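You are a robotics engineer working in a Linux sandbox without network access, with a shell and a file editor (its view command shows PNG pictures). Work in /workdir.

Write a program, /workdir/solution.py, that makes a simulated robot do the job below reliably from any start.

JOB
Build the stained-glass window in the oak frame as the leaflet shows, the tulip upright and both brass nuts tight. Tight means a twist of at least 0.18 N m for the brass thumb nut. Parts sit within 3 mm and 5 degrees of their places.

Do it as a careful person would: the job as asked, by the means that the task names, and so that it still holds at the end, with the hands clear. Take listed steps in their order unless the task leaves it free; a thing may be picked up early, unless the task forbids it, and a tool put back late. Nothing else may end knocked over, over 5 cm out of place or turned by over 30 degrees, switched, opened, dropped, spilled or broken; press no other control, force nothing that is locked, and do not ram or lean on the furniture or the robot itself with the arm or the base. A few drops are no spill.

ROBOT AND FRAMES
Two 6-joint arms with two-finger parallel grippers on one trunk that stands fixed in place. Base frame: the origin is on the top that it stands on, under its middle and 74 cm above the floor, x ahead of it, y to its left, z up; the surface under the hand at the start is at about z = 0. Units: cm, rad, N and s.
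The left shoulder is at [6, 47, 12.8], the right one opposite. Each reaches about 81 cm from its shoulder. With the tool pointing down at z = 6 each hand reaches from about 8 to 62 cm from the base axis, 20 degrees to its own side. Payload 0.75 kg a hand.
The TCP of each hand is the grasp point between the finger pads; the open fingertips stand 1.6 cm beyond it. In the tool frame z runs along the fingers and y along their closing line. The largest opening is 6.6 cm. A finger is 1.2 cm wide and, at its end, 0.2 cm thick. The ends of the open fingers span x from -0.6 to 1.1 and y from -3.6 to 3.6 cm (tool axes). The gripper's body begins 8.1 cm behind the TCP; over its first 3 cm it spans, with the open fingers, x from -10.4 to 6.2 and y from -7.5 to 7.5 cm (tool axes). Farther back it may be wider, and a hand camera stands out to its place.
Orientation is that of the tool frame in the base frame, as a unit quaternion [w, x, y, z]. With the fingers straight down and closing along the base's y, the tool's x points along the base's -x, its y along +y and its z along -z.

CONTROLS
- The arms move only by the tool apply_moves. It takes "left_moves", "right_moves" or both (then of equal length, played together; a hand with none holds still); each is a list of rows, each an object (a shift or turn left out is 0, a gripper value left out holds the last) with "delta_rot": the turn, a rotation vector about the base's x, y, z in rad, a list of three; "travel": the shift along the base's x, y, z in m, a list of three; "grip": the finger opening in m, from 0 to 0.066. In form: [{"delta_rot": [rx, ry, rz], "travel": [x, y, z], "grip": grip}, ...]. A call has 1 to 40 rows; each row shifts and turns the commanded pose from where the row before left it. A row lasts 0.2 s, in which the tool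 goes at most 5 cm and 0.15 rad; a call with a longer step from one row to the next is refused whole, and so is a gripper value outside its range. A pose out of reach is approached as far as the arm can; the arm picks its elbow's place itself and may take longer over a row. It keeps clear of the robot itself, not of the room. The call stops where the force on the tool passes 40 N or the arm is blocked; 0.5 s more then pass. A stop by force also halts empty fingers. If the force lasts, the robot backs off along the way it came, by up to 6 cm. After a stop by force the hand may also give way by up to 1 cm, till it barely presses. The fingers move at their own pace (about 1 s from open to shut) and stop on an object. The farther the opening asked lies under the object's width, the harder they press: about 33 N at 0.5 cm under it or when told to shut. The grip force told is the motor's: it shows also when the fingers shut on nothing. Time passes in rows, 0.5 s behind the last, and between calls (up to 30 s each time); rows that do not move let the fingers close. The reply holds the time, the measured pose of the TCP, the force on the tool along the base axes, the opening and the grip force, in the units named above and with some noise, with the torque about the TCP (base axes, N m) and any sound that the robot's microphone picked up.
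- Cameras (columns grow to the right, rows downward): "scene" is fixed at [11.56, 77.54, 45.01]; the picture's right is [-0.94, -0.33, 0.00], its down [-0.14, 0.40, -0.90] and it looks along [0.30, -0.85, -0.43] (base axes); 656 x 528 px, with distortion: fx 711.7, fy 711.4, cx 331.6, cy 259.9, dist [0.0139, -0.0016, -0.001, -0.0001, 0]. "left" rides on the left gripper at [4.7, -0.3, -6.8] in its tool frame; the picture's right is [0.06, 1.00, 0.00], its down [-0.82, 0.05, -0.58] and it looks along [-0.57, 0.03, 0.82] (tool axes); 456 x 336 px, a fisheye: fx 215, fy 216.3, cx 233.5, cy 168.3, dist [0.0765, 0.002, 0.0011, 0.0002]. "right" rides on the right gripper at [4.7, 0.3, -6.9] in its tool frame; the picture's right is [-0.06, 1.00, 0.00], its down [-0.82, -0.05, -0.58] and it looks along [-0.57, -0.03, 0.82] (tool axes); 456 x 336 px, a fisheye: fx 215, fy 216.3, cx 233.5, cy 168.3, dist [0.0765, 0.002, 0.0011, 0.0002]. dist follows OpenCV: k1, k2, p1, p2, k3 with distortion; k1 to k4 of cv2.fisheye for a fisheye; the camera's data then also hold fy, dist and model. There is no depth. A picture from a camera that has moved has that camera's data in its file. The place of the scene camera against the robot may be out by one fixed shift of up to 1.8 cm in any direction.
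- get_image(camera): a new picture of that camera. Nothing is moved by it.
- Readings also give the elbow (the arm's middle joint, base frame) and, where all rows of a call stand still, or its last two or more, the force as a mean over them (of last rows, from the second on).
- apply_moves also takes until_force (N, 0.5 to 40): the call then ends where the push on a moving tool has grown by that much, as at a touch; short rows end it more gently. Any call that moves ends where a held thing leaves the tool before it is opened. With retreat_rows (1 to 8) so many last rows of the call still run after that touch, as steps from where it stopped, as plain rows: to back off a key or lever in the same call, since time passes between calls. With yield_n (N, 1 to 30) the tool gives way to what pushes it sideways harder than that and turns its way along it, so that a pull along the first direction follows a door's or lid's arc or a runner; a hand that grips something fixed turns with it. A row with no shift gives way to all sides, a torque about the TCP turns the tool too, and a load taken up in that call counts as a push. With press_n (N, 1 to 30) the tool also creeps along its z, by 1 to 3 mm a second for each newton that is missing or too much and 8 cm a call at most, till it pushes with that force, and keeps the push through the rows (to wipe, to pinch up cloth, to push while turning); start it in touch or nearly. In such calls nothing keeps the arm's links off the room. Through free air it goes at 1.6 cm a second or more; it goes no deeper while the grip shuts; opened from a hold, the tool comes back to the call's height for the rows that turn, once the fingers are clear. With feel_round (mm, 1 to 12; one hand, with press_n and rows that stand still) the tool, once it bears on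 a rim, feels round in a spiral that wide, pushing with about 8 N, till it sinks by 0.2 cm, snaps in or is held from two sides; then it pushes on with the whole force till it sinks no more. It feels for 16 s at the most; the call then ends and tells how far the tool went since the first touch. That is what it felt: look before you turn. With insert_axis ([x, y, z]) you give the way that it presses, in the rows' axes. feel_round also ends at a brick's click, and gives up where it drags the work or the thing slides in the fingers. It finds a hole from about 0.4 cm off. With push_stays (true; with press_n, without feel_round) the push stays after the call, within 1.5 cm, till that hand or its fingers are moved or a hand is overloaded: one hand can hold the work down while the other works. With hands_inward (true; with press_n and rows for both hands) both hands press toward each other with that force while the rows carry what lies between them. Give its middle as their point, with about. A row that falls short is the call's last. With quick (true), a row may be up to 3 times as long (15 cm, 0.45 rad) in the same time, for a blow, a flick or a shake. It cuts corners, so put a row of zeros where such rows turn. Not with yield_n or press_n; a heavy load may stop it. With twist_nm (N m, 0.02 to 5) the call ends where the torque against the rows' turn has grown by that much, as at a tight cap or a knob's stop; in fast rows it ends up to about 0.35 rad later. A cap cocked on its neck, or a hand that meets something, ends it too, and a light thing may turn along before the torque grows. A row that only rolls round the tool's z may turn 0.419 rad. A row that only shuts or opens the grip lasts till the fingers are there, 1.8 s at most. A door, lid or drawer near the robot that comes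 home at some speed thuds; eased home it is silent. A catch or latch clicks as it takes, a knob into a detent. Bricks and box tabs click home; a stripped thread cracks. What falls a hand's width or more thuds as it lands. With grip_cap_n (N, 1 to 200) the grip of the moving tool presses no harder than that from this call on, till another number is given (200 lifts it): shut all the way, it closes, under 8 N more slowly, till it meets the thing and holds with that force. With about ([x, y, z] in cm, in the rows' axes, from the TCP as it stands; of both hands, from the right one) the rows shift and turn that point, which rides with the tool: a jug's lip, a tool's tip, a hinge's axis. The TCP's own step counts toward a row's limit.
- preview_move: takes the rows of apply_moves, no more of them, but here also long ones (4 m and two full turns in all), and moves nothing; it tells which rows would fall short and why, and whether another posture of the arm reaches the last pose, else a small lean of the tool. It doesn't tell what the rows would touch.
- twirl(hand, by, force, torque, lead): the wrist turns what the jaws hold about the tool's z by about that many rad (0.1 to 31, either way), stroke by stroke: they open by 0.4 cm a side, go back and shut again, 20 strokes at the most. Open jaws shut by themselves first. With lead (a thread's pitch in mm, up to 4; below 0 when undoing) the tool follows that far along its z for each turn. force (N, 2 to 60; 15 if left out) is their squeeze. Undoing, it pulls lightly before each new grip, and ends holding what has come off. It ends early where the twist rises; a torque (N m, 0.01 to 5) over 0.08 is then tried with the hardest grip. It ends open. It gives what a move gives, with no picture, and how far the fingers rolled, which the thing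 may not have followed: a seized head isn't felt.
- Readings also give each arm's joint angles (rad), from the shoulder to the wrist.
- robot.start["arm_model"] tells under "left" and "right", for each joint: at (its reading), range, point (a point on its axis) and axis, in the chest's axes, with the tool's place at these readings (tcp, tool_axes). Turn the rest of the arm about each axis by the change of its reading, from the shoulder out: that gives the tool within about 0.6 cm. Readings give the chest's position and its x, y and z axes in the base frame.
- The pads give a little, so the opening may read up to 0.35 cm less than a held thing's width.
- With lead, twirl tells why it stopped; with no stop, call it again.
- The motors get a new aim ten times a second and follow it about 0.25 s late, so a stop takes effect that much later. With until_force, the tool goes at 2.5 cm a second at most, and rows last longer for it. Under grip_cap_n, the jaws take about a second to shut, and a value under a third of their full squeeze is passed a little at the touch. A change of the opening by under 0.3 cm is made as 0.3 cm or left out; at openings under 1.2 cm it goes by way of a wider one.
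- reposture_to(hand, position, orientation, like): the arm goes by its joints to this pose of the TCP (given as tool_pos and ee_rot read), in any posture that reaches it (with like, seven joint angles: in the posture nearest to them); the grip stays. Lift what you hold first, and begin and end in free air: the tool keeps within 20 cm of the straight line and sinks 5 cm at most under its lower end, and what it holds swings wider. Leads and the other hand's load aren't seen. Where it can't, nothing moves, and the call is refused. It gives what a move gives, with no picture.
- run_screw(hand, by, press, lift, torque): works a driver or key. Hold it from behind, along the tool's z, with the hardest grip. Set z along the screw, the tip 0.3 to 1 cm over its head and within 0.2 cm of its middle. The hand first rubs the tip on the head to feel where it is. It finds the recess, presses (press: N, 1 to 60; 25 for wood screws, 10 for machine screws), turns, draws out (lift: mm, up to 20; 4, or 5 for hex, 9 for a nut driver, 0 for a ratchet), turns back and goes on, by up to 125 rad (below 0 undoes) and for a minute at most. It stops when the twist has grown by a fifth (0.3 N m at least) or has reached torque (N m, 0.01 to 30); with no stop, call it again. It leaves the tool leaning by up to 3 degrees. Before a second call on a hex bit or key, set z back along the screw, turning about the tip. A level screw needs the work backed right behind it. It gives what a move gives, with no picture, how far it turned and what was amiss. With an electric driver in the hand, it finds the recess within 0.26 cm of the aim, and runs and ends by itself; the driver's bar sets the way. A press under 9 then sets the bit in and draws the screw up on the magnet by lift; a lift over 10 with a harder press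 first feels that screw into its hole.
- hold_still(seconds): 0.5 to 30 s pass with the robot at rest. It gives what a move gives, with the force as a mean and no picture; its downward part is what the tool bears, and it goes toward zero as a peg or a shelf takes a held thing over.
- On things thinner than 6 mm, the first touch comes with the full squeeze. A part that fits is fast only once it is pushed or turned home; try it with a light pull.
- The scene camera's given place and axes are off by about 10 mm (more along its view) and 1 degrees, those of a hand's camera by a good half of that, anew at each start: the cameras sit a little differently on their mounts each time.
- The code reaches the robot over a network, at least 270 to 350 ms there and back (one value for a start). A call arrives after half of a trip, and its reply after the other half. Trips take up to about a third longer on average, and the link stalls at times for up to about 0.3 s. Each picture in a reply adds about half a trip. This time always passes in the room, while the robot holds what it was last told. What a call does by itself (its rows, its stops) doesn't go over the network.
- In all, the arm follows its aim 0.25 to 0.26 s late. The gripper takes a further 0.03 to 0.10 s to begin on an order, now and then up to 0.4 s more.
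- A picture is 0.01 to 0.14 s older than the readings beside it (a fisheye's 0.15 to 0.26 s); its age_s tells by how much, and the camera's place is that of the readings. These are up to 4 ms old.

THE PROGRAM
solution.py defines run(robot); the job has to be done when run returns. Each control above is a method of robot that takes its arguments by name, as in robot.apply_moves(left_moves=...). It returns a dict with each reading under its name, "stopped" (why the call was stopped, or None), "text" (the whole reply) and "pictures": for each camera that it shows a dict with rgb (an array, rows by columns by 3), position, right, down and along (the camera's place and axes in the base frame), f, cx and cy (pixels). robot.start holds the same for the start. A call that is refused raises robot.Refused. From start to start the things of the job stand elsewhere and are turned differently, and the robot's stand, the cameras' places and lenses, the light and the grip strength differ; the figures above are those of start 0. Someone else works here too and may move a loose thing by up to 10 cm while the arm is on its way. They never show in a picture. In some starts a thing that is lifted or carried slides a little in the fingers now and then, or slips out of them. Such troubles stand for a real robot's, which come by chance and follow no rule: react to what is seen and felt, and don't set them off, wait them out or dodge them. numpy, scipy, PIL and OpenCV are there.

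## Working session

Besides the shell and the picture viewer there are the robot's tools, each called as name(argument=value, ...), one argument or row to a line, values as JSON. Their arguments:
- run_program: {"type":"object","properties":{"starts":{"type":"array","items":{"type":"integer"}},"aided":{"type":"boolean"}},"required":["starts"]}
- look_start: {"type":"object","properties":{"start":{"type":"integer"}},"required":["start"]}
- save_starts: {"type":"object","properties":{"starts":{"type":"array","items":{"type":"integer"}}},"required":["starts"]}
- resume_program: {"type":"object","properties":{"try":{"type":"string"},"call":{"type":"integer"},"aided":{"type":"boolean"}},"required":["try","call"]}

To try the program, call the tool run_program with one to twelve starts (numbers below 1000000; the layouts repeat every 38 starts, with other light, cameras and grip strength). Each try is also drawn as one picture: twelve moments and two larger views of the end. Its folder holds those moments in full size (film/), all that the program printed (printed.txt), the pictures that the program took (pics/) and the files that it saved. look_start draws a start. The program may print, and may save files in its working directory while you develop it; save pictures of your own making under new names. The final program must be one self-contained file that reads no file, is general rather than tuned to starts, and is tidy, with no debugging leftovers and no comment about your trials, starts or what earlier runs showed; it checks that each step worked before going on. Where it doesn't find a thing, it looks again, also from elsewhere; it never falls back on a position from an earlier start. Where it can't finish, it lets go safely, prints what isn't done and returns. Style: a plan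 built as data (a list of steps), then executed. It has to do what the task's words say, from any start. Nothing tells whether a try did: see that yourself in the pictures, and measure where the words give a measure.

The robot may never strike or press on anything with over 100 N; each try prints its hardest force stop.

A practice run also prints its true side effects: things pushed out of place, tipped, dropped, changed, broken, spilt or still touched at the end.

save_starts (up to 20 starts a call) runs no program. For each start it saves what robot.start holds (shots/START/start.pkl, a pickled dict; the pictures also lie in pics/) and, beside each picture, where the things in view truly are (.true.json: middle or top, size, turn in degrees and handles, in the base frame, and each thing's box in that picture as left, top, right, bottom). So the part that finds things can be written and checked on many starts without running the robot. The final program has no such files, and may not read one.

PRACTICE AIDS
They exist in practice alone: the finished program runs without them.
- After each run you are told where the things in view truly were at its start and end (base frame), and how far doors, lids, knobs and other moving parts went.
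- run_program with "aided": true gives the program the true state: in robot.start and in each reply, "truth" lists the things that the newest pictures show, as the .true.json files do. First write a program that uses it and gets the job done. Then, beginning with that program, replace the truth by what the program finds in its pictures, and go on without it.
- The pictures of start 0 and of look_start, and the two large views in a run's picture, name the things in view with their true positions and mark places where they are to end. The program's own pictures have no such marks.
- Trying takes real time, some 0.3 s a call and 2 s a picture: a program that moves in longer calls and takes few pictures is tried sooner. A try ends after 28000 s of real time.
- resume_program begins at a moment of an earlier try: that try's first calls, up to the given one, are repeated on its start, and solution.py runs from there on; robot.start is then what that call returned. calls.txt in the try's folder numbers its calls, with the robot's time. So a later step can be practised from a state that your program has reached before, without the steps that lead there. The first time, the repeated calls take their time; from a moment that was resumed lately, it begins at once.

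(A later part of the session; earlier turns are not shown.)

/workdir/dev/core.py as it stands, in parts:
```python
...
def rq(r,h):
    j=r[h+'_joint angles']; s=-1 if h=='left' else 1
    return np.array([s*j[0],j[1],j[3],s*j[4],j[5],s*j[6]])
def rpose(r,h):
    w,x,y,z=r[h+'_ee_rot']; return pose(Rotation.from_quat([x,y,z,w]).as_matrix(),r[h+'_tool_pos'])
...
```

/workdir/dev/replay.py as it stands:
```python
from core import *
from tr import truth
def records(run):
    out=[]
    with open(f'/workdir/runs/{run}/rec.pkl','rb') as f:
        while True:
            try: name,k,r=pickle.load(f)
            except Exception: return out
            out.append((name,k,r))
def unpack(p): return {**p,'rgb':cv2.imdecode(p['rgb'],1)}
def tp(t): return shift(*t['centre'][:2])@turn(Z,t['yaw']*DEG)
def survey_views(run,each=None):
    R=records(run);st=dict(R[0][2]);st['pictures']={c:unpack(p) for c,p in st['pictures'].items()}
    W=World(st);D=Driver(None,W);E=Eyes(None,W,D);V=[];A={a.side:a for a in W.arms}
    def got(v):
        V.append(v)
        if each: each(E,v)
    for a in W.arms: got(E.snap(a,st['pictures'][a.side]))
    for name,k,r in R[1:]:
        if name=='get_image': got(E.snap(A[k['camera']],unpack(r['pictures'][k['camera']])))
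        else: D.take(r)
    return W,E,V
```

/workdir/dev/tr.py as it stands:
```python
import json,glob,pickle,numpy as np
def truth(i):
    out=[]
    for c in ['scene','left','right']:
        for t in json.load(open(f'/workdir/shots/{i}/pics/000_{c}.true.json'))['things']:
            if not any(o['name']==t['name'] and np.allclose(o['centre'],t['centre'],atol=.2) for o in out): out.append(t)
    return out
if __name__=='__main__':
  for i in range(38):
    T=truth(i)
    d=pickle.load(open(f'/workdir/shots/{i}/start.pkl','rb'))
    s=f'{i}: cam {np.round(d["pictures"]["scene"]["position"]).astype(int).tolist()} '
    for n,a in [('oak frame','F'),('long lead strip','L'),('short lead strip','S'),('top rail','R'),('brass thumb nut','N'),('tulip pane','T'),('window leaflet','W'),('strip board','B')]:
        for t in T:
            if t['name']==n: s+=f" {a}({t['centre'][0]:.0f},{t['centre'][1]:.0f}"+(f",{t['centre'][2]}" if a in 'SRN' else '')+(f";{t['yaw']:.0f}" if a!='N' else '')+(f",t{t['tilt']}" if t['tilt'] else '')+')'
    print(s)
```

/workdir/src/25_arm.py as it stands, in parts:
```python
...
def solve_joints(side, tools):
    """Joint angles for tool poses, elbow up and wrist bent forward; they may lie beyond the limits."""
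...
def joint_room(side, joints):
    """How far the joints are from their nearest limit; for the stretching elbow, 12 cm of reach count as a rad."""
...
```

```bash
cd /workdir && cat src/25_arm.py; sed -n '/^STEP 0/,/TRUTH 98/p' runs/021_start440/log.txt | cut -c1-150 | grep -v "    at \|aim" | tail -50; cd dev; python3 - <<'E'
from replay import *
R=records('021_start440')
for i in range(672,697):
    n,k,r=R[i]
    if n=='apply_moves':
        s='right' if 'right_moves' in k else 'left'
        print(i,s,len(k[s+'_moves']),rq(r,s),solve_joints(s,rpose(r,s)),r[s+'_tool_pos'],r[s+'_elbow'],joint_room(s,rq(r,s)).round(2))
E
```

```text
# ---------------------------------------------------------------- the arms' geometry

SHOULDERS = {'left': np.array([6.0, 47.0, 12.79]), 'right': np.array([6.0, -47.0, 12.79])}
UPPER_ARM, ELBOW_ANGLE, FOREARM, HAND = 30.594, 0.1974, 30.0, 19.98
JOINT_AXES = (2, 1, 1, 2, 1, 2)
JOINT_PLACES = np.array([(0, 0, 0), (0, 0, 0), (UPPER_ARM * np.sin(ELBOW_ANGLE), 0, UPPER_ARM * np.cos(ELBOW_ANGLE)),
                         (0, 0, FOREARM), (0, 0, 0), (0, 0, HAND)])
WAIST, UPPER, FORE, ROLL, WRIST, TOOL = range(6)
LINK_WEIGHTS = ((UPPER, (1, 0, 17), 8.8), (FORE, (0, 0, 15), 7.8), (TOOL, (-1, 0, -12), 8.8))
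SAG = np.array([0.0, 2.4, 2.0, 19.0, 7.0, 0.0]) * 1e-3
FRICTION, LOAD_FRICTION = np.array([2.2, 4.0, 5.2, 2.7, 2.1, 2.2]) * 1e-3, np.array([0, 1.2, 0, 0, 0, 0]) * 1e-3


def joint_limits(side):
    """The range that is used; toward the middle the waist ends where the arm would meet the trunk."""
    waist = (-1.31, 0.9) if side == 'left' else (-0.9, 1.31)
    return np.array([waist, (-1.3, 1.18), (0.36, 2.8), (-2.98, 2.98), (0.25, 2.14), (-2.98, 2.98)]).T


def link_poses(side, joints):
    """The six links' poses for rows of joint angles; the last is the tool's."""
    joints = np.atleast_2d(joints)
    steps = np.tile(np.eye(4), (6, len(joints), 1, 1))
    for step, axis, angles, place in zip(steps, JOINT_AXES, joints.T, JOINT_PLACES):
        i, j = (axis + 1) % 3, (axis + 2) % 3
        step[:, i, i] = step[:, j, j] = np.cos(angles)
        step[:, j, i], step[:, i, j], step[:, :3, 3] = np.sin(angles), -np.sin(angles), place
    steps[0, :, :3, 3] = SHOULDERS[side]
    return np.stack(list(itertools.accumulate(steps, np.matmul)), 1)


def tool_pose(side, joints):
    return link_poses(side, joints)[0, TOOL]


def solve_joints(side, tools):
    """Joint angles for tool poses, elbow up and wrist bent forward; they may lie beyond the limits."""
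    wrist = tools[..., :3, 3] - HAND * tools[..., :3, 2] - SHOULDERS[side]
    waist, out = np.arctan2(wrist[..., 1], wrist[..., 0]), np.hypot(wrist[..., 0], wrist[..., 1])
    bend = np.arccos(np.clip((norm(wrist) ** 2 - UPPER_ARM ** 2 - FOREARM ** 2) / (2 * UPPER_ARM * FOREARM), -1, 1))
    lean = np.arctan2(out, wrist[..., 2]) - np.arctan2(FOREARM * np.sin(bend), UPPER_ARM + FOREARM * np.cos(bend))
    cw, sw, cp, sp = np.cos(waist), np.sin(waist), np.cos(lean + bend), np.sin(lean + bend)
    forearm = np.stack([cw * cp, sw * cp, -sp, -sw, cw, 0 * cw, cw * sp, sw * sp, cp], -1).reshape(*cw.shape, 3, 3)
    rest = forearm @ tools[..., :3, :3]
    return np.stack([waist, lean - ELBOW_ANGLE, bend + ELBOW_ANGLE, np.arctan2(rest[..., 1, 2], rest[..., 0, 2]),
                     np.arccos(rest[..., 2, 2].clip(-1, 1)), np.arctan2(rest[..., 2, 1], -rest[..., 2, 0])], -1)


def joint_room(side, joints):
    """How far the joints are from their nearest limit; for the stretching elbow, 12 cm of reach count as a rad."""
    low, high = joint_limits(side)
    spare = (UPPER_ARM + FOREARM) * (np.cos((low[FORE] - ELBOW_ANGLE) / 2) - np.cos((joints[..., FORE] - ELBOW_ANGLE) / 2))
    room = np.minimum(joints - low, high - joints)
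    room[..., FORE] = np.minimum(spare / 12, high[FORE] - joints[..., FORE])
    return room.min(-1)


def within_limits(side, joints):
    low, high = joint_limits(side)
    return joints.clip(low - 0.03, high + 0.03)


def joint_twists(links):
    """The twist, in the base frame, that each joint gives the tool per rad."""
    axes = np.array([link[:3, axis] for link, axis in zip(links, JOINT_AXES)])
    return np.c_[np.cross(links[:, :3, 3], axes), axes].T


def slackness(side, joints):
    """For rows of joint angles: how far each joint sags behind its command, and how far friction holds it back."""
    links, torque = link_poses(side, joints), np.zeros(np.atleast_2d(joints).shape)
    for link, centre, weight in LINK_WEIGHTS:
        at = carry(links[:, link], np.array([centre], float))[:, 0]
        for joint in range(link + 1):
            torque[:, joint] += weight * np.cross(links[:, joint, :3, JOINT_AXES[joint]], at - links[:, joint, :3, 3])[:, 2] / 100
    return SAG * torque, FRICTION + LOAD_FRICTION * np.abs(torque)


def tool_reading(side, reply):
    return pose(Rotation.from_quat(np.roll(reply[side + '_ee_rot'], -1)).as_matrix(), reply[side + '_tool_pos'])


def camera_pose(picture):
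    left, _, right = np.linalg.svd(np.array([picture['right'], picture['down'], picture['along']]).T)
    return pose(left @ right, picture['position'])
CK 27 0 t=85 cpu=22
 DRAG 27 [31.93  1.87] [10.3  -0.6   5.95] [28.91  2.45]
  reach 27 oak frame [31.93  1.87 10.95] right w 2.3 open 4.3 cost 1.32 askew [0. 0. 0.] misses 0
  pic 27 r  oa0.79 st0.94 pa0.73 sh0.76 sh0.73 sh0.76 sh0.86 sh0.69 sh0.70
  pic 31 r  oa0.84
  pic 33 r  oa0.83
 SEARCH 38 oak frame [32.15  0.59 10.95]
  see 41 left True 26.03 [0.03 0.   1.  ]
  pic 42 l 
  see 43 left True 26.39 [-0.02 -0.02  1.  ]
   try oak f [32.15  0.59  0.  ] 0.70
   try pane  [30.05 19.79 -0.  ] 0.77
 found 44 [31.92  1.83 10.95] [0. 0. 1.]
 dragged 44 [31.93  1.83] [0.99 0.15]
 DRAG 44 [31.93  1.83] [-10.3   -0.78   5.77] [28.72  2.82]
  pic 44 l  oa0.72 pa0.81
  reach 45 oak frame [31.92  1.83 10.95] right w 2.3 open 4.3 cost 3.82 askew [0. 0. 0.] misses 1
  pic 51 r  oa0.61 oa0.61
  pic 53 r  oa0.66 oa0.67
 SEARCH 58 oak frame [31.34  2.1  10.95]
  see 61 left True 25.94 [ 0.01 -0.    1.  ]
    TRUTH 62 oak frame [31.   0.6 11. ] -169.0 0
  pic 62 l 
  see 63 left True 26.37 [0.05 0.02 1.  ]
   try oak f [31.34  2.1   0.  ] 0.74
   try pane  [30.13 19.77 -0.  ] 0.74
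 found 64 [30.98  0.85 10.95] [0. 0. 1.]
 dragged 64 [30.98  0.85] [0.98 0.2 ]
 DRAG 64 [30.98  0.85] [10.3  -0.6   5.95] [29.14  1.7 ]
  pic 64 l  oa0.75 pa0.75
  reach 65 oak frame [30.98  0.85 10.95] right w 2.3 open 4.3 cost 5.46 askew [0. 0. 0.] misses 2
  pic 69 r  oa0.84
  pic 71 r  oa0.86
 SEARCH 76 oak frame [31.22  0.5  10.95]
  see 79 left True 26.35 [ 0.01 -0.05  1.  ]
    TRUTH 80 oak frame [31.   1.2 11. ] -166.0 0
  pic 80 l 
  see 81 left True 27.02 [0.   0.04 1.  ]
   try oak f [31.22  0.5   0.  ] 0.76
   try pane  [30.11 19.82 -0.  ] 0.74
 found 82 [30.98  1.34 10.95] [0. 0. 1.]
 dragged 82 [30.98  1.34] [0.97 0.26]
 DRAG 82 [30.98  1.34] [-10.3   -0.78   5.77] [28.7   3.11]
  pic 82 l  oa0.84 pa0.78
  reach 83 oak frame [30.98  1.34 10.95] right w 2.3 open 4.3 cost 7.65 askew [0. 0. 0.] misses 3
  pic 87 r  oa0.67 oa0.68
  pic 89 r  oa0.68 oa0.69
 SEARCH 94 oak frame [30.36  2.66 10.95]
  see 97 left True 26.46 [-0.05  0.02  1.  ]
    TRUTH 98 oak frame [37.   0.2 11. ] -150.0 0
672 right 7 [ 1.09  0.44  1.07 -0.33  1.21  0.64] [ 1.09  0.44  1.08 -0.33  1.2   0.65] [37.38, 0.05, 21.64] [14.39, -30.78, 37.3] 0.22
673 right 7 [ 1.09  0.44  1.15 -0.34  1.14  0.67] [ 1.09  0.44  1.15 -0.34  1.14  0.67] [37.34, -0.06, 19.68] [14.4, -30.89, 37.39] 0.22
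674 right 2 [ 1.09  0.43  1.15 -0.35  1.14  0.68] [ 1.09  0.43  1.16 -0.35  1.13  0.69] [37.43, -0.1, 19.89] [14.29, -31.1, 37.5] 0.22
675 right 8 [ 1.1   0.41  1.01 -0.34  1.29  0.65] [ 1.1   0.41  1.01 -0.34  1.28  0.65] [37.0, -0.61, 25.13] [14.0, -31.39, 37.9] 0.21
678 right 40 [ 0.62  0.1   2.06 -0.5   1.42  0.51] [ 0.62  0.1   2.07 -0.5   1.43  0.51] [33.1, -39.27, 9.35] [13.19, -41.79, 42.1] 0.69
679 right 40 [-0.26 -1.29  1.81  1.21  0.96 -0.27] [ 2.89 -0.7   1.81 -2.19  1.9   1.14] [8.35, -31.74, 60.01] [-20.2, -40.21, 26.99] 0.01
680 right 30 [ 0.07 -0.93  1.66  0.42  1.2  -0.17] [-3.02 -0.91  1.66 -2.52  2.55  0.55] [22.62, -38.37, 51.94] [-14.41, -48.3, 35.59] 0.37
681 right 40 [-0.58 -0.93  1.64  0.97  1.45 -0.49] [ 2.55 -0.89  1.64 -1.79  2.14  0.87] [22.5, -38.19, 52.98] [-11.2, -35.7, 35.41] 0.32
682 right 35 [-1.14 -1.42  1.76  1.13  1.58 -0.89] [ 2.01 -0.52  1.76 -1.56  2.02  0.7 ] [17.88, -29.79, 48.46] [-6.11, -20.89, 23.2] -0.24
683 right 40 [-1.14 -1.42  1.76  1.13  1.58 -0.89] [ 2.01 -0.52  1.76 -1.55  2.01  0.7 ] [17.89, -29.77, 48.42] [-6.11, -20.89, 23.2] -0.24
684 right 40 [-1.14 -1.42  1.76  1.13  1.58 -0.89] [ 2.01 -0.52  1.77 -1.55  2.01  0.7 ] [17.92, -29.78, 48.42] [-6.11, -20.89, 23.2] -0.24
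685 right 40 [-1.14 -1.42  1.77  1.13  1.58 -0.89] [ 2.01 -0.52  1.77 -1.55  2.01  0.7 ] [17.92, -29.78, 48.4] [-6.11, -20.89, 23.2] -0.24
686 right 39 [-1.14 -1.42  1.77  1.13  1.58 -0.89] [ 2.   -0.52  1.77 -1.55  2.01  0.7 ] [17.93, -29.78, 48.38] [-6.11, -20.89, 23.2] -0.24
687 right 40 [-1.14 -1.42  1.77  1.13  1.58 -0.89] [ 2.01 -0.53  1.77 -1.55  2.01  0.71] [17.9, -29.79, 48.32] [-6.11, -20.89, 23.2] -0.24
688 right 38 [-1.14 -1.42  1.77  1.13  1.58 -0.89] [ 2.01 -0.53  1.77 -1.55  2.01  0.71] [17.9, -29.79, 48.31] [-6.11, -20.89, 23.2] -0.24
689 right 40 [-1.14 -1.42  1.77  1.13  1.58 -0.89] [ 2.01 -0.53  1.77 -1.55  2.01  0.71] [17.91, -29.78, 48.3] [-6.11, -20.89, 23.2] -0.24
690 right 40 [-1.14 -1.42  1.77  1.13  1.58 -0.89] [ 2.01 -0.53  1.77 -1.55  2.01  0.71] [17.91, -29.77, 48.29] [-6.11, -20.89, 23.2] -0.24
691 right 40 [-1.14 -1.42  1.77  1.13  1.58 -0.89] [ 2.01 -0.53  1.77 -1.55  2.01  0.71] [17.91, -29.77, 48.28] [-6.11, -20.89, 23.2] -0.24
692 right 40 [-1.14 -1.42  1.77  1.13  1.58 -0.89] [ 2.01 -0.53  1.77 -1.55  2.01  0.71] [17.91, -29.77, 48.27] [-6.11, -20.89, 23.2] -0.24
693 right 40 [-1.14 -1.42  1.77  1.13  1.58 -0.89] [ 2.   -0.52  1.77 -1.55  2.01  0.71] [18.02, -29.8, 48.28] [-5.89, -20.81, 23.22] -0.24
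694 left 21 [-0.17 -0.51  1.73 -0.04  1.63  0.13] [-0.17 -0.51  1.73 -0.04  1.63  0.12] [29.93, 42.0, 33.21] [-3.3, 48.6, 41.89] 0.51
695 right 33 [-1.15 -1.42  1.77  1.13  1.58 -0.89] [ 2.   -0.52  1.77 -1.55  2.01  0.71] [18.01, -29.75, 48.25] [-5.91, -20.79, 23.11] -0.24
696 right 40 [-1.15 -1.42  1.77  1.13  1.58 -0.89] [ 2.   -0.52  1.77 -1.55  2.01  0.71] [18.01, -29.74, 48.25] [-5.91, -20.79, 23.11] -0.24
```

```bash
cd /workdir/dev; python3 - <<'E'
from replay import *
for run,rngs in (('021_start440',((32,39),(52,59),(70,77),(88,97))),('021_start455',((28,42),)),('021_start443',((30,42),(48,60)))):
  R=records(run);print(run)
  for a,b in rngs:
    for i in range(a,b):
        n,k,r=R[i]
        if n=='apply_moves':
            s='right' if 'right_moves' in k else 'left'
            tr=np.sum([m.get('travel',[0,0,0]) for m in k[s+'_moves']],0)*100
            print(i,s,len(k[s+'_moves']),'cmd',tr,'at',r[s+'_tool_pos'],'z',rpose(r,s)[:3,2],'y',rpose(r,s)[:3,1],'F',r[s+'_ft_force'],r[s+'_grip_width'],r[s+'_grip_force'],(r['stopped'] or '')[:60])
        else: print(i,n,[(t['centre'],t['yaw']) for t in r.get('truth') or [] if 'oak' in t['name']])
    print()
E
```

```text
021_start440
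32 right 7 cmd [-0.19  1.96 -2.62] at [41.6, 0.3, 6.73] z [-0.16  0.84 -0.52] y [-0.99 -0.17  0.03] F [-5.6, -6.3, 1.5] 4.29 0.2 
33 get_image [([32.0, 1.6, 11.0], -173.0)]
34 right 8 cmd [-0.17  2.28 -1.16] at [41.49, 2.57, 5.64] z [-0.15  0.84 -0.52] y [-0.99 -0.15  0.03] F [-5.3, -6.0, 2.2] 4.29 0.1 
35 right 2 cmd [0 0 0] at [41.46, 2.71, 5.59] z [-0.15  0.84 -0.52] y [-0.99 -0.15  0.03] F [-7.4, -8.4, 3.4] 2.37 32.8 
36 right 14 cmd [-3.37  1.95 -0.13] at [41.47, 2.76, 5.56] z [-0.19  0.83 -0.53] y [-0.98 -0.2   0.04] F [-1.3, -5.9, 0.1] 2.4 33.2 
37 right 2 cmd [0 0 0] at [40.38, 3.48, 5.64] z [-0.22  0.83 -0.52] y [-0.97 -0.24  0.03] F [-0.5, -4.7, 2.3] 4.35 2.0 
38 right 8 cmd [ 2.41 -1.26  6.79] at [40.56, 3.46, 10.72] z [-0.21  0.82 -0.53] y [-0.97 -0.23  0.02] F [4.5, 2.1, -2.7] 4.29 0.1 

52 right 7 cmd [-0.51  2.51 -0.6 ] at [21.28, -2.7, 6.61] z [-0.19  0.95 -0.24] y [-0.98 -0.18  0.03] F [-2.6, -4.7, 2.8] 4.29 0.1 
53 get_image [([31.9, 1.7, 11.0], -172.0)]
54 right 8 cmd [-0.35  2.5  -0.77] at [21.02, -0.2, 5.78] z [-0.18  0.95 -0.25] y [-0.98 -0.18  0.02] F [-1.3, -3.8, 3.6] 4.29 0.1 
55 right 2 cmd [0 0 0] at [21.02, -0.18, 5.76] z [-0.18  0.95 -0.25] y [-0.98 -0.18  0.02] F [-2.2, -6.9, 3.7] 2.37 32.8 
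56 right 15 cmd [-3.5   1.98  0.92] at [20.28, 1.27, 5.85] z [-0.02  0.97 -0.25] y [-1.   -0.02  0.01] F [11.0, 3.7, -6.5] 2.43 32.8 
57 right 2 cmd [0 0 0] at [19.27, 1.55, 5.91] z [-0.04  0.97 -0.25] y [-1.   -0.03  0.02] F [6.2, 3.5, -6.2] 4.41 2.9 
58 right 8 cmd [ 1.77 -5.32  1.13] at [19.36, -3.31, 7.25] z [-0.03  0.97 -0.25] y [-1.   -0.03  0.02] F [2.3, 5.2, -4.8] 4.35 0.2 

70 right 6 cmd [-0.48  2.07 -1.  ] at [40.94, -0.05, 6.9] z [-0.21  0.83 -0.51] y [-0.97 -0.23  0.03] F [-3.1, -2.1, 1.8] 4.35 0.1 
71 get_image [([31.0, 0.6, 11.0], -169.0)]
72 right 8 cmd [-0.52  2.23 -1.53] at [40.32, 2.04, 5.24] z [-0.21  0.83 -0.52] y [-0.97 -0.22  0.04] F [-5.4, -4.6, 1.6] 4.35 0.1 
73 right 2 cmd [0 0 0] at [40.44, 2.12, 5.27] z [-0.21  0.83 -0.52] y [-0.97 -0.22  0.04] F [-8.2, -9.1, 3.3] 2.37 32.5 
74 right 12 cmd [-2.08  2.2  -0.05] at [40.44, 3.15, 5.21] z [-0.28  0.8  -0.53] y [-0.95 -0.31  0.05] F [-6.9, -11.0, 2.2] 2.4 32.8 
75 right 2 cmd [0 0 0] at [39.25, 3.98, 5.17] z [-0.31  0.79 -0.53] y [-0.94 -0.34  0.04] F [-5.7, -5.7, 1.7] 4.32 0.4 
76 right 8 cmd [ 2.44 -4.68  3.73] at [40.82, 0.23, 7.77] z [-0.31  0.79 -0.52] y [-0.94 -0.34  0.04] F [8.2, 6.9, -3.2] 4.29 0.1 

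88 right 7 cmd [-0.55  2.4  -0.52] at [20.88, -4.5, 6.49] z [-0.29  0.92 -0.25] y [-0.96 -0.29  0.04] F [-2.1, -4.3, 3.4] 4.29 0.1 
89 get_image [([31.0, 1.2, 11.0], -166.0)]
90 right 8 cmd [-0.58  2.54 -0.8 ] at [20.34, -2.03, 5.78] z [-0.29  0.92 -0.25] y [-0.96 -0.29  0.03] F [-2.2, -4.5, 2.4] 4.29 0.0 
91 right 2 cmd [0 0 0] at [20.41, -1.97, 5.74] z [-0.29  0.92 -0.25] y [-0.96 -0.29  0.03] F [-2.6, -6.1, 2.6] 2.37 32.7 
92 right 17 cmd [-2.79  3.77  0.97] at [19.32, 1.42, 5.85] z [-0.08  0.97 -0.25] y [-1.   -0.08  0.01] F [5.0, -4.5, -2.7] 2.4 33.0 
93 right 2 cmd [0 0 0] at [18.34, 1.68, 5.85] z [-0.1   0.96 -0.25] y [-1.   -0.09  0.02] F [1.0, -2.6, -2.6] 4.35 0.4 
94 right 8 cmd [ 1.08 -5.15  1.13] at [18.66, -2.91, 7.38] z [-0.1   0.96 -0.25] y [-0.99 -0.1   0.02] F [1.9, 4.1, -5.4] 4.32 0.1 
95 right 40 cmd [ 11.93 -38.32  23.98] at [30.89, -41.12, 31.64] z [ 0.23  0.13 -0.96] y [-0.37  0.93  0.04] F [0.8, -0.4, -4.3] 4.32 0.0 
96 right 4 cmd [-0.81 -0.81  1.24] at [29.99, -41.91, 32.81] z [ 0.28  0.09 -0.96] y [-0.3   0.95  0.  ] F [0.7, -0.1, -3.5] 4.32 0.0 

021_start455
28 right 33 cmd [-12.09   7.61 -18.62] at [15.04, -14.85, 8.56] z [-0.18  0.85 -0.49] y [-0.98 -0.21 -0.01] F [-1.3, -4.5, 1.7] 4.3 0.1 
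29 right 6 cmd [-0.07  0.03 -0.08] at [15.02, -14.72, 8.52] z [-0.18  0.85 -0.5 ] y [-0.98 -0.22 -0.01] F [-2.5, -3.3, -0.2] 4.3 0.0 
30 get_image [([13.1, 0.0, 11.0], -80.0)]
31 right 7 cmd [-0.51  1.89 -1.14] at [14.55, -12.89, 7.29] z [-0.18  0.85 -0.5 ] y [-0.98 -0.21 -0.01] F [-2.2, -4.2, 2.0] 4.3 0.0 
32 get_image [([13.1, 0.0, 11.0], -80.0)]
33 right 8 cmd [-0.52  2.3  -1.18] at [14.11, -10.5, 6.17] z [-0.18  0.85 -0.5 ] y [-0.98 -0.22 -0.01] F [-0.7, -3.3, 2.1] 4.3 0.0 
34 right 2 cmd [0 0 0] at [14.13, -10.47, 6.15] z [-0.18  0.85 -0.49] y [-0.98 -0.22 -0.02] F [-0.3, -6.0, 4.4] 2.19 32.9 
35 right 15 cmd [ 3.57 -2.01 -0.1 ] at [16.38, -12.1, 6.06] z [-0.31  0.81 -0.49] y [-0.94 -0.35  0.  ] F [-8.5, 2.6, 0.7] 2.21 33.2 
36 right 2 cmd [0 0 0] at [17.48, -12.48, 5.99] z [-0.29  0.82 -0.5 ] y [-0.94 -0.34 -0.01] F [-2.6, -3.0, 0.8] 4.3 0.1 
37 right 8 cmd [ 1.05 -4.44  2.52] at [18.81, -16.59, 8.32] z [-0.29  0.82 -0.5 ] y [-0.94 -0.34 -0.01] F [3.5, 3.6, -4.4] 4.3 0.1 
38 right 2 cmd [0 0 0] at [18.78, -16.62, 8.31] z [-0.29  0.82 -0.5 ] y [-0.94 -0.34 -0.01] F [3.3, 2.2, -4.3] 6.6 0.0 
39 right 40 cmd [-1.77 14.32 13.39] at [17.07, -2.51, 21.79] z [-0.42  0.07 -0.91] y [-0.26  0.94  0.2 ] F [-3.3, -7.9, -3.1] 6.6 0.0 
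40 right 9 cmd [-0.42  1.36 -2.39] at [16.73, -1.08, 19.31] z [-0.36 -0.04 -0.93] y [-0.08  1.   -0.02] F [-3.3, -9.5, -3.8] 6.6 0.1 
41 get_image [([14.0, -1.7, 11.0], -74.0)]

021_start443
30 left 21 cmd [  9.56 -43.   -24.46] at [39.16, -0.51, 8.03] z [ 0.07 -0.85 -0.52] y [ 1.    0.09 -0.01] F [-4.0, 4.3, 1.9] 4.3 0.0 
31 left 6 cmd [ 0.09 -0.03  0.06] at [39.21, -0.67, 8.05] z [ 0.07 -0.85 -0.52] y [1.   0.08 0.  ] F [-5.0, 3.5, 1.1] 4.3 0.2 
32 get_image [([50.6, -4.3, 11.0], -174.0)]
33 left 7 cmd [ 0.1  -2.03 -1.23] at [39.43, -2.73, 7.04] z [ 0.07 -0.86 -0.51] y [1.   0.09 0.  ] F [-1.5, 3.0, 2.3] 4.3 0.2 
34 get_image [([50.6, -4.3, 11.0], -174.0)]
35 left 8 cmd [ 0.23 -2.13 -1.42] at [39.72, -4.73, 5.53] z [ 0.08 -0.85 -0.52] y [1.   0.09 0.  ] F [-4.0, 4.8, 2.1] 4.3 0.1 
36 left 2 cmd [0 0 0] at [39.72, -4.76, 5.49] z [ 0.08 -0.85 -0.52] y [1.   0.09 0.01] F [-8.3, 10.8, 5.4] 2.37 32.3 
37 left 14 cmd [-2.01 -3.36  0.09] at [39.7, -6.88, 5.57] z [ 0.22 -0.82 -0.52] y [0.97 0.24 0.03] F [-2.1, 12.6, 6.2] 2.42 32.6 
38 left 2 cmd [0 0 0] at [39.7, -6.91, 5.61] z [ 0.22 -0.83 -0.52] y [0.97 0.24 0.04] F [0.6, -0.5, 0.9] 4.33 0.0 
39 left 8 cmd [0.92 5.65 3.63] at [38.63, -2.76, 7.97] z [ 0.23 -0.82 -0.52] y [0.97 0.24 0.04] F [5.5, -6.6, -3.7] 4.33 0.1 
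40 left 21 cmd [-8.97 44.99 23.29] at [30.13, 42.17, 33.03] z [ 0.28 -0.08 -0.96] y [0.29 0.96 0.  ] F [3.1, 0.0, 2.5] 4.33 0.0 
41 right 40 cmd [ 19.18  32.62 -13.76] at [49.39, -9.48, 18.55] z [-0.03  0.4  -0.92] y [0.9  0.41 0.14] F [-1.6, -0.1, 0.8] 6.59 0.0 

48 right 9 cmd [ 3.15  1.15 -2.19] at [35.45, -7.51, 8.95] z [ 0.86  0.19 -0.47] y [-0.21  0.98  0.02] F [-1.9, -4.1, 2.0] 4.3 0.1 
49 right 6 cmd [-0.01  0.1   1.11] at [35.44, -7.34, 9.0] z [ 0.86  0.2  -0.47] y [-0.21  0.98  0.03] F [-0.5, 1.2, -3.7] 4.3 0.1 
50 get_image [([50.5, -5.3, 11.0], -169.0)]
51 right 7 cmd [ 2.04  0.26 -2.37] at [37.5, -7.11, 7.75] z [ 0.86  0.2  -0.47] y [-0.21  0.98  0.03] F [-2.2, -3.4, 1.9] 4.3 0.0 
52 get_image [([50.5, -5.3, 11.0], -169.0)]
53 right 8 cmd [ 2.22  0.49 -1.42] at [39.67, -6.66, 6.28] z [ 0.86  0.19 -0.47] y [-0.21  0.98  0.03] F [-1.9, -4.2, 1.6] 4.3 0.2 
54 right 2 cmd [0 0 0] at [39.67, -6.58, 6.24] z [ 0.86  0.2  -0.47] y [-0.21  0.98  0.03] F [-5.1, -6.4, 3.3] 2.18 33.0 
55 right 10 cmd [-2.2  -1.22  0.73] at [38.54, -7.99, 6.24] z [ 0.85  0.22 -0.47] y [-0.24  0.97  0.02] F [11.4, 10.0, -7.1] 2.18 32.3 
56 right 2 cmd [0 0 0] at [37.73, -7.59, 6.19] z [ 0.85  0.23 -0.47] y [-0.25  0.97  0.02] F [2.9, 5.3, -3.6] 4.28 0.0 
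57 right 8 cmd [-4.18 -1.03  2.3 ] at [33.58, -8.63, 8.76] z [ 0.85  0.23 -0.47] y [-0.25  0.97  0.03] F [3.0, 4.9, -4.1] 4.28 0.1 
58 right 2 cmd [0 0 0] at [33.57, -8.78, 8.7] z [ 0.85  0.23 -0.47] y [-0.25  0.97  0.02] F [1.3, 2.8, -2.3] 6.59 0.1 
59 right 40 cmd [14.99 -1.93 16.74] at [48.82, -10.53, 25.7] z [ 0.2   0.41 -0.89] y [ 0.98 -0.01  0.21] F [-8.1, -4.9, -5.2] 6.59 0.1 
```

```bash
cd /workdir && f=runs/021_start443/log.txt; awk '/^STEP 6 /,/^STEP 9/' $f | cut -c1-190 | grep -v "   try\|  see" | head -190
```

```text
STEP 6 short strip
CK 414 6 t=1158 cpu=78
  pic 414 r  oa0.72 lo0.60 lo0.48 sh0.82 sh0.80 sh0.76
  reach 415 short strip [ 50.65 -20.05   0.59] right w 1.2 open 3.2 cost 16.72 askew [0. 0. 0.] misses 0
  pic 419 r  sh0.41 sh0.51
TROUBLE 420 the short strip is not seen where it was
CK 420 (6, 'trouble') t=1190 cpu=88
 SEARCH 420 short strip [ 50.65 -20.05   0.59]
  pic 423 r 
 found 425 [56.87 -9.81  0.57] [-0.04  0.05  1.  ]
  reach 425 short strip [ 32.13 -33.79   1.34] right w 1.2 open 3.2 cost 17.8 askew [0. 0. 0.] misses 0
  pic 425 r  oa0.38 st0.76 sh0.50 sh0.32 sh0.56 sh0.39 sh0.48 sh0.38 sh0.47 sh0.41
  pic 429 r  sh0.41 sh0.49
TROUBLE 430 the short strip is not seen where it was
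CK 430 (6, 'trouble') t=1219 cpu=99
 SEARCH 430 short strip [ 32.13 -33.79   1.34]
  pic 433 r 
 found 435 [ 31.94 -34.24   1.39] [-0.03  0.02  1.  ]
  reach 435 short strip [ 31.94 -34.24   1.39] right w 0.9 open 2.9 cost 8.54 askew [0. 0. 0.] misses 1
  pic 435 r  st0.87 sh0.71 sh0.48 sh0.63 sh0.53
  pic 439 r  sh0.65 sh0.63
  pic 441 r  sh0.62 sh0.60
  shut 443 0.78 lean 29 [-0.01 -0.    0.17 -0.   -0.02 -0.  ]
    held-err 445 [-0.01  0.14 -0.12] tilt 0 1
    TRUTH 445 strip board [ 35.6 -28.8   1.9] -88.0 0
  hold 445 0.78 [-0.2   0.03 -0.16  0.61 -0.84 -0.8 ]
CK 445 (6, 'held') t=1252 cpu=104
  pic 445 r  sh0.63 sh0.63
 over 446 release 3.0 lean 29 frame-err [0.09 0.05]
    held-err 448 [0.08 0.04 0.05] tilt 4 0
  hold 448 0.78 [  1.7    0.04  -1.2   87.52  -1.82 156.13]
  pic 448 r  sh0.55 sh0.62
    held-err 449 [0.03 0.05 0.05] tilt 4 1
  pic 449 l  oa0.71 oa0.71 lo0.88 lo0.98 sh0.82
    at 450 0.08 [0.01 0.01] z [8.94 8.89] F [11.21 12.77  4.16]
    held-err 451 [ 0.05  0.09 -0.03] tilt 2 0
  hold 451 0.78 [  1.84   0.02  -1.17  83.9   -1.29 157.91]
  pic 451 r  sh0.55 sh0.52
    held-err 452 [ 0.01  0.08 -0.04] tilt 2 0
   aim 0 [0. 0.]
  pic 452 l  oa0.73 lo0.90 lo0.99 sh0.80
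    at 453 -0.12 [-0.    0.02] z [8.78 8.77] F [11.36 12.44  3.89]
    at 454 0.12 [-0.08 -0.1 ] z [8.92 8.88] F [11.98 12.83  3.9 ]
    at 455 -0.05 [0.03 0.03] z [8.81 8.82] F [11.47 12.34  3.68]
    at 456 0.02 [-0.05 -0.03] z [7.63 7.65] F [10.93 12.25  3.48]
    at 457 0.09 [ 0.   -0.01] z [7.08 7.11] F [10.03 11.32  2.99]
    at 458 0.06 [-0.01 -0.02] z [5.7  5.71] F [ 9.5  10.82  2.37]
    at 459 -0.01 [0.15 0.18] z [4.64 4.65] F [8.25 9.69 2.16]
    at 460 -0.08 [-0.11 -0.13] z [2.76 2.74] F [8.6  9.28 0.71]
    TRUTH 463 short lead strip [49.2 -6.3 11.3] -167.0 0
  pic 463 l 
 located 464 [-0.04  0.   -0.03  6.01  0.47 -0.41]
STEP 7 short strip
CK 464 7 t=1296 cpu=107
TROUBLE 464 no hand can bring the short strip to its place
CK 464 (7, 'trouble') t=1296 cpu=112
 SEARCH 464 short strip [56.86 -9.81  0.57]
  pic 464 r  oa0.87 lo0.56 lo0.51 sh0.72 sh0.78 sh0.74
  pic 468 r 
 found 470 [ 50.65 -19.92   0.42] [-0.15  0.99 -0.04]
  reach 470 short strip [ 50.65 -19.92   0.42] right w 1.2 open 3.2 cost 23.11 askew [0. 0. 0.] misses 1
  pic 470 r  oa0.59 st0.69 sh0.48 sh0.49 sh0.46 sh0.47 sh0.63 sh0.75 sh0.54 sh0.67 sh0.53 sh0.44
  pic 474 r  sh0.69 sh0.69
  pic 476 r  sh0.53 sh0.53
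  shut 479 0.78 lean 8 [ 0.09 -0.    0.28  0.   -0.21  0.  ]
    held-err 481 [ 0.03  0.12 -0.26] tilt 1 7
  hold 481 0.78 [-0.11 -0.01 -0.3   1.07 -2.13  0.15]
 PUTDOWN 481 [29.66 -6.7   0.6 ]
  pic 481 r  sh0.74
    held-err 484 [ 0.02  0.14 -0.26] tilt 5 0
  hold 484 0.78 [ 0.03  0.01 -0.75  1.23 -7.48  0.25]
  pic 484 r  sh0.58 sh0.69
  reach 488 short strip [29.66 -6.7   0.6 ] right w 0.9 open 2.9 cost 10.09 askew [0. 0. 0.] misses 1
    TRUTH 493 short lead strip [29.7 -6.8  0.6] 93.0 0
  pic 493 r  sh0.68 sh0.68
  pic 495 r  sh0.58 sh0.62
  shut 497 0.78 lean 41 [ 0.08 -0.    0.06  0.    0.18  0.  ]
    held-err 499 [ 0.15  0.37 -0.2 ] tilt 0 1
  hold 499 0.78 [ 0.03 -0.01 -0.18  0.38 -0.14 -0.3 ]
CK 499 (7, 'held') t=1411 cpu=127
  pic 499 r  sh0.78
 over 501 release 6.5 lean 40 frame-err [0.1  0.17]
    held-err 503 [ 0.35  0.12 -0.16] tilt 1 0
  hold 503 0.78 [ -0.43  -0.01   0.21 114.71  -0.87 137.23]
  pic 503 r  sh0.68 sh0.65
    held-err 504 [ 0.33  0.11 -0.17] tilt 1 1
  pic 504 l  oa0.75 lo0.73 lo0.82 sh0.77
    at 505 0.08 [-0.01 -0.  ] z [9.11 9.13] F [11.64 13.01  3.27]
    held-err 506 [ 0.13  0.1  -0.05] tilt 1 0
  hold 506 0.78 [ -0.38  -0.     0.1  115.17  -0.79 136.63]
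  pic 506 r  sh0.69 sh0.70
    held-err 507 [ 0.16  0.11 -0.04] tilt 1 1
   aim 0 [0. 0.]
  pic 507 l  oa0.72 lo0.75 lo0.80 sh0.86
    at 508 0.02 [-0.03 -0.01] z [9.01 8.99] F [11.63 12.93  2.46]
    at 509 -0.02 [-0.07 -0.09] z [7.6  7.62] F [11.21 12.24  2.13]
    at 510 0.03 [-0.   -0.03] z [7.06 7.08] F [3.35 3.68 2.38]
    at 511 0.01 [-0.02 -0.06] z [6.69 6.71] F [8.23 9.18 1.71]
    TRUTH 514 short lead strip [55.5 -4.8 11.3] 13.0 0
  pic 514 l 
 located 515 [-0.1   0.04 -0.06 12.48 -0.05 -0.27]
STEP 8 amber pane
CK 515 8 t=1451 cpu=130
  pic 515 r  oa0.84 lo0.00 lo0.71 sh0.58 sh0.65 sh0.66 sh0.28 sh0.25 sh0.23 sh0.22 sh0.24 sh0.23 sh0.25
  reach 516 amber pane [31.68 22.3   4.6 ] right w 0.4 open 2.4 cost 7.08 askew [0. 0. 0.] misses 0
  pic 520 r  pa0.73 am0.62
  pic 522 r  pa0.75 am0.58
  shut 524 0.29 lean 50 [-0.15  0.    0.13 -0.   -0.04 -0.  ]
    held-err 526 [ 0.15 -0.03 -0.06] tilt 1 2
  hold 526 0.29 [ 0.01 -0.   -0.2   0.   -0.04  0.  ]
  pic 526 r  am0.36 am0.36
    held-err 528 [ 0.11 -0.24 -0.14] tilt 3 6
  hold 528 0.29 [ 0.01 -0.   -0.2   0.   -0.04  0.  ]
  pic 528 r  am0.30 am0.30
  STOP 530 out of reach 
    held-err 531 [ 0.22 -0.26 -0.11] tilt 7 8
  hold 531 0.29 [ 0.01 -0.   -0.2   0.   -0.04  0.  ]
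CK 531 (8, 'held') t=1488 cpu=132
  pic 531 r  am0.35 am0.44
 over 532 release 1.5 lean 41 frame-err [0.07 0.1 ]
    held-err 534 [-1.6  -0.34 -1.72] tilt 35 9
    TRUTH 534 tulip pane [25.4 18.9  4.6] -85.0 4
    TRUTH 534 amber pane [41.7 28.9  4.6] -85.0 4
  hold 534 0.29 [ 0.01  0.   -0.2   0.   -0.04  0.  ]
  pic 534 r  am0.24 am0.25
    held-err 535 [-1.6  -0.34 -1.62] tilt 35 9
  pic 535 l  oa0.70 oa0.71 lo0.89 lo0.88 am0.24 am0.29
    at 536 -0.03 [-0.2  -0.22] z [7.49 7.44] F [0.09 0.29 2.22]
    held-err 537 [-1.32 -0.27 -1.9 ] tilt 43 0
    TRUTH 537 pane rack [33.3 23.8  1. ] -85.0 0
  hold 537 0.29 [ 0.01  0.   -0.2   0.   -0.04  0.  ]
  pic 537 r  am0.36 am0.32
    held-err 538 [-1.32 -0.27 -1.8 ] tilt 43 0
   aim 0 [0. 0.]
  pic 538 l  oa0.75 lo0.87 lo0.87 am0.10 am0.21
    at 539 -0.14 [-0.09 -0.1 ] z [7.91 7.89] F [0.13 0.64 2.29]
    at 540 0.07 [0.08 0.11] z [7.86 7.88] F [-0.02  0.66  2.21]
    at 541 -0.03 [0.05 0.04] z [8.01 8.01] F [-0.09  0.78  2.37]
    at 542 -0.06 [0.06 0.04] z [7.27 7.27] F [0.45 2.06 2.04]
    at 543 0.01 [0.02 0.  ] z [6.45 6.41] F [-0.17  0.26  2.05]
    at 544 -0.02 [0.31 0.35] z [5.26 5.28] F [-1.91  0.21  7.11]
    at 545 -0.23 [0.24 0.28] z [9.08 9.04] F [ 0.66  1.03 -3.65]
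TROUBLE 545 the amber pane jams
CK 545 (8, 'trouble') t=1529 cpu=135
CK 545 (8, 'held') t=1529 cpu=135
 over 547 release 1.5 lean 50 frame-err [0.06 0.06]
    held-err 549 [-1.31 -0.25 -1.84] tilt 44 0
  hold 549 0.29 [ 0.01  0.   -0.2   0.   -0.04  0.  ]
  pic 549 r  am0.38 am0.30
    held-err 550 [-1.31 -0.25 -1.94] tilt 44 0
  pic 550 l  oa0.79 lo0.90 lo0.76 am0.11 am0.16
    at 551 0.04 [-0.09 -0.1 ] z [8.46 8.46] F [0.31 0.5  1.79]
    held-err 552 [-1.31 -0.29 -1.8 ] tilt 43 0
  hold 552 0.29 [ 0.01  0.   -0.2   0.   -0.04  0.  ]
  pic 552 r  am0.36 am0.27
    held-err 553 [-1.31 -0.29 -1.8 ] tilt 43 0
   aim 0 [0. 0.]
  pic 553 l  oa0.80 lo0.91 lo0.77 am0.21 am0.32
    at 554 0.13 [-0.08 -0.08] z [8.09 8.1 ] F [0.41 0.41 2.37]
    at 555 0.0 [0.07 0.1 ] z [8.03 8.06] F [0.3  0.53 2.32]
    at 556 -0.03 [0.03 0.  ] z [8.14 8.12] F [0.12 0.53 2.2 ]
    at 557 -0.05 [0.02 0.05] z [6.96 6.96] F [3.15 5.79 1.54]
    at 558 -0.14 [0.04 0.07] z [6.03 5.97] F [-2.21 -4.3  -1.5 ]
    at 559 -0.08 [0.5  0.61] z [5.18 5.25] F [-4.11  0.08  9.62]
    at 560 -0.12 [0.15 0.21] z [8.85 8.83] F [ 0.35  0.54 -3.42]
TROUBLE 560 the amber pane jams
CK 560 (8, 'trouble') t=1567 cpu=137
CK 560 (8, 'held') t=1567 cpu=137
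 over 562 release 1.5 lean 50 frame-err [0.08 0.09]
    held-err 564 [-1.36 -0.27 -1.86] tilt 43 0
  hold 564 0.29 [ 0.01 -0.   -0.2   0.   -0.04  0.  ]
  pic 564 r  am0.36 am0.32
    held-err 565 [-1.36 -0.27 -1.86] tilt 43 0
  pic 565 l  oa0.77 lo0.74 lo0.25 am0.10 am0.19
    at 566 0.21 [-0.13 -0.17] z [8.51 8.52] F [0.16 0.33 2.07]
    held-err 567 [-1.42 -0.22 -1.75] tilt 43 0
  hold 567 0.29 [ 0.01 -0.   -0.2   0.   -0.04  0.  ]
  pic 567 r  am0.35 am0.31
    held-err 568 [-1.42 -0.22 -1.75] tilt 43 0
   aim 0 [0. 0.]
  pic 568 l  oa0.77 lo0.74 lo0.21 am0.11 am0.27
    at 569 0.02 [0.01 0.01] z [7.94 7.96] F [0.33 0.54 2.31]
    at 570 -0.13 [-0.01 -0.03] z [6.86 6.82] F [-0.21 -0.07  1.95]
    at 571 0.01 [0.03 0.02] z [6.53 6.52] F [3.23 6.68 1.41]
    at 572 -0.06 [0.36 0.43] z [5.33 5.38] F [-2.2   1.41  9.08]
    at 573 -0.21 [0.22 0.27] z [9.05 9.05] F [ 0.38  0.42 -4.13]
TROUBLE 573 the amber pane jams
CK 573 (8, 'trouble') t=1598 cpu=139
CK 573 (8, 'held') t=1598 cpu=139
 over 575 release 1.5 lean 50 frame-err [0.08 0.09]
```

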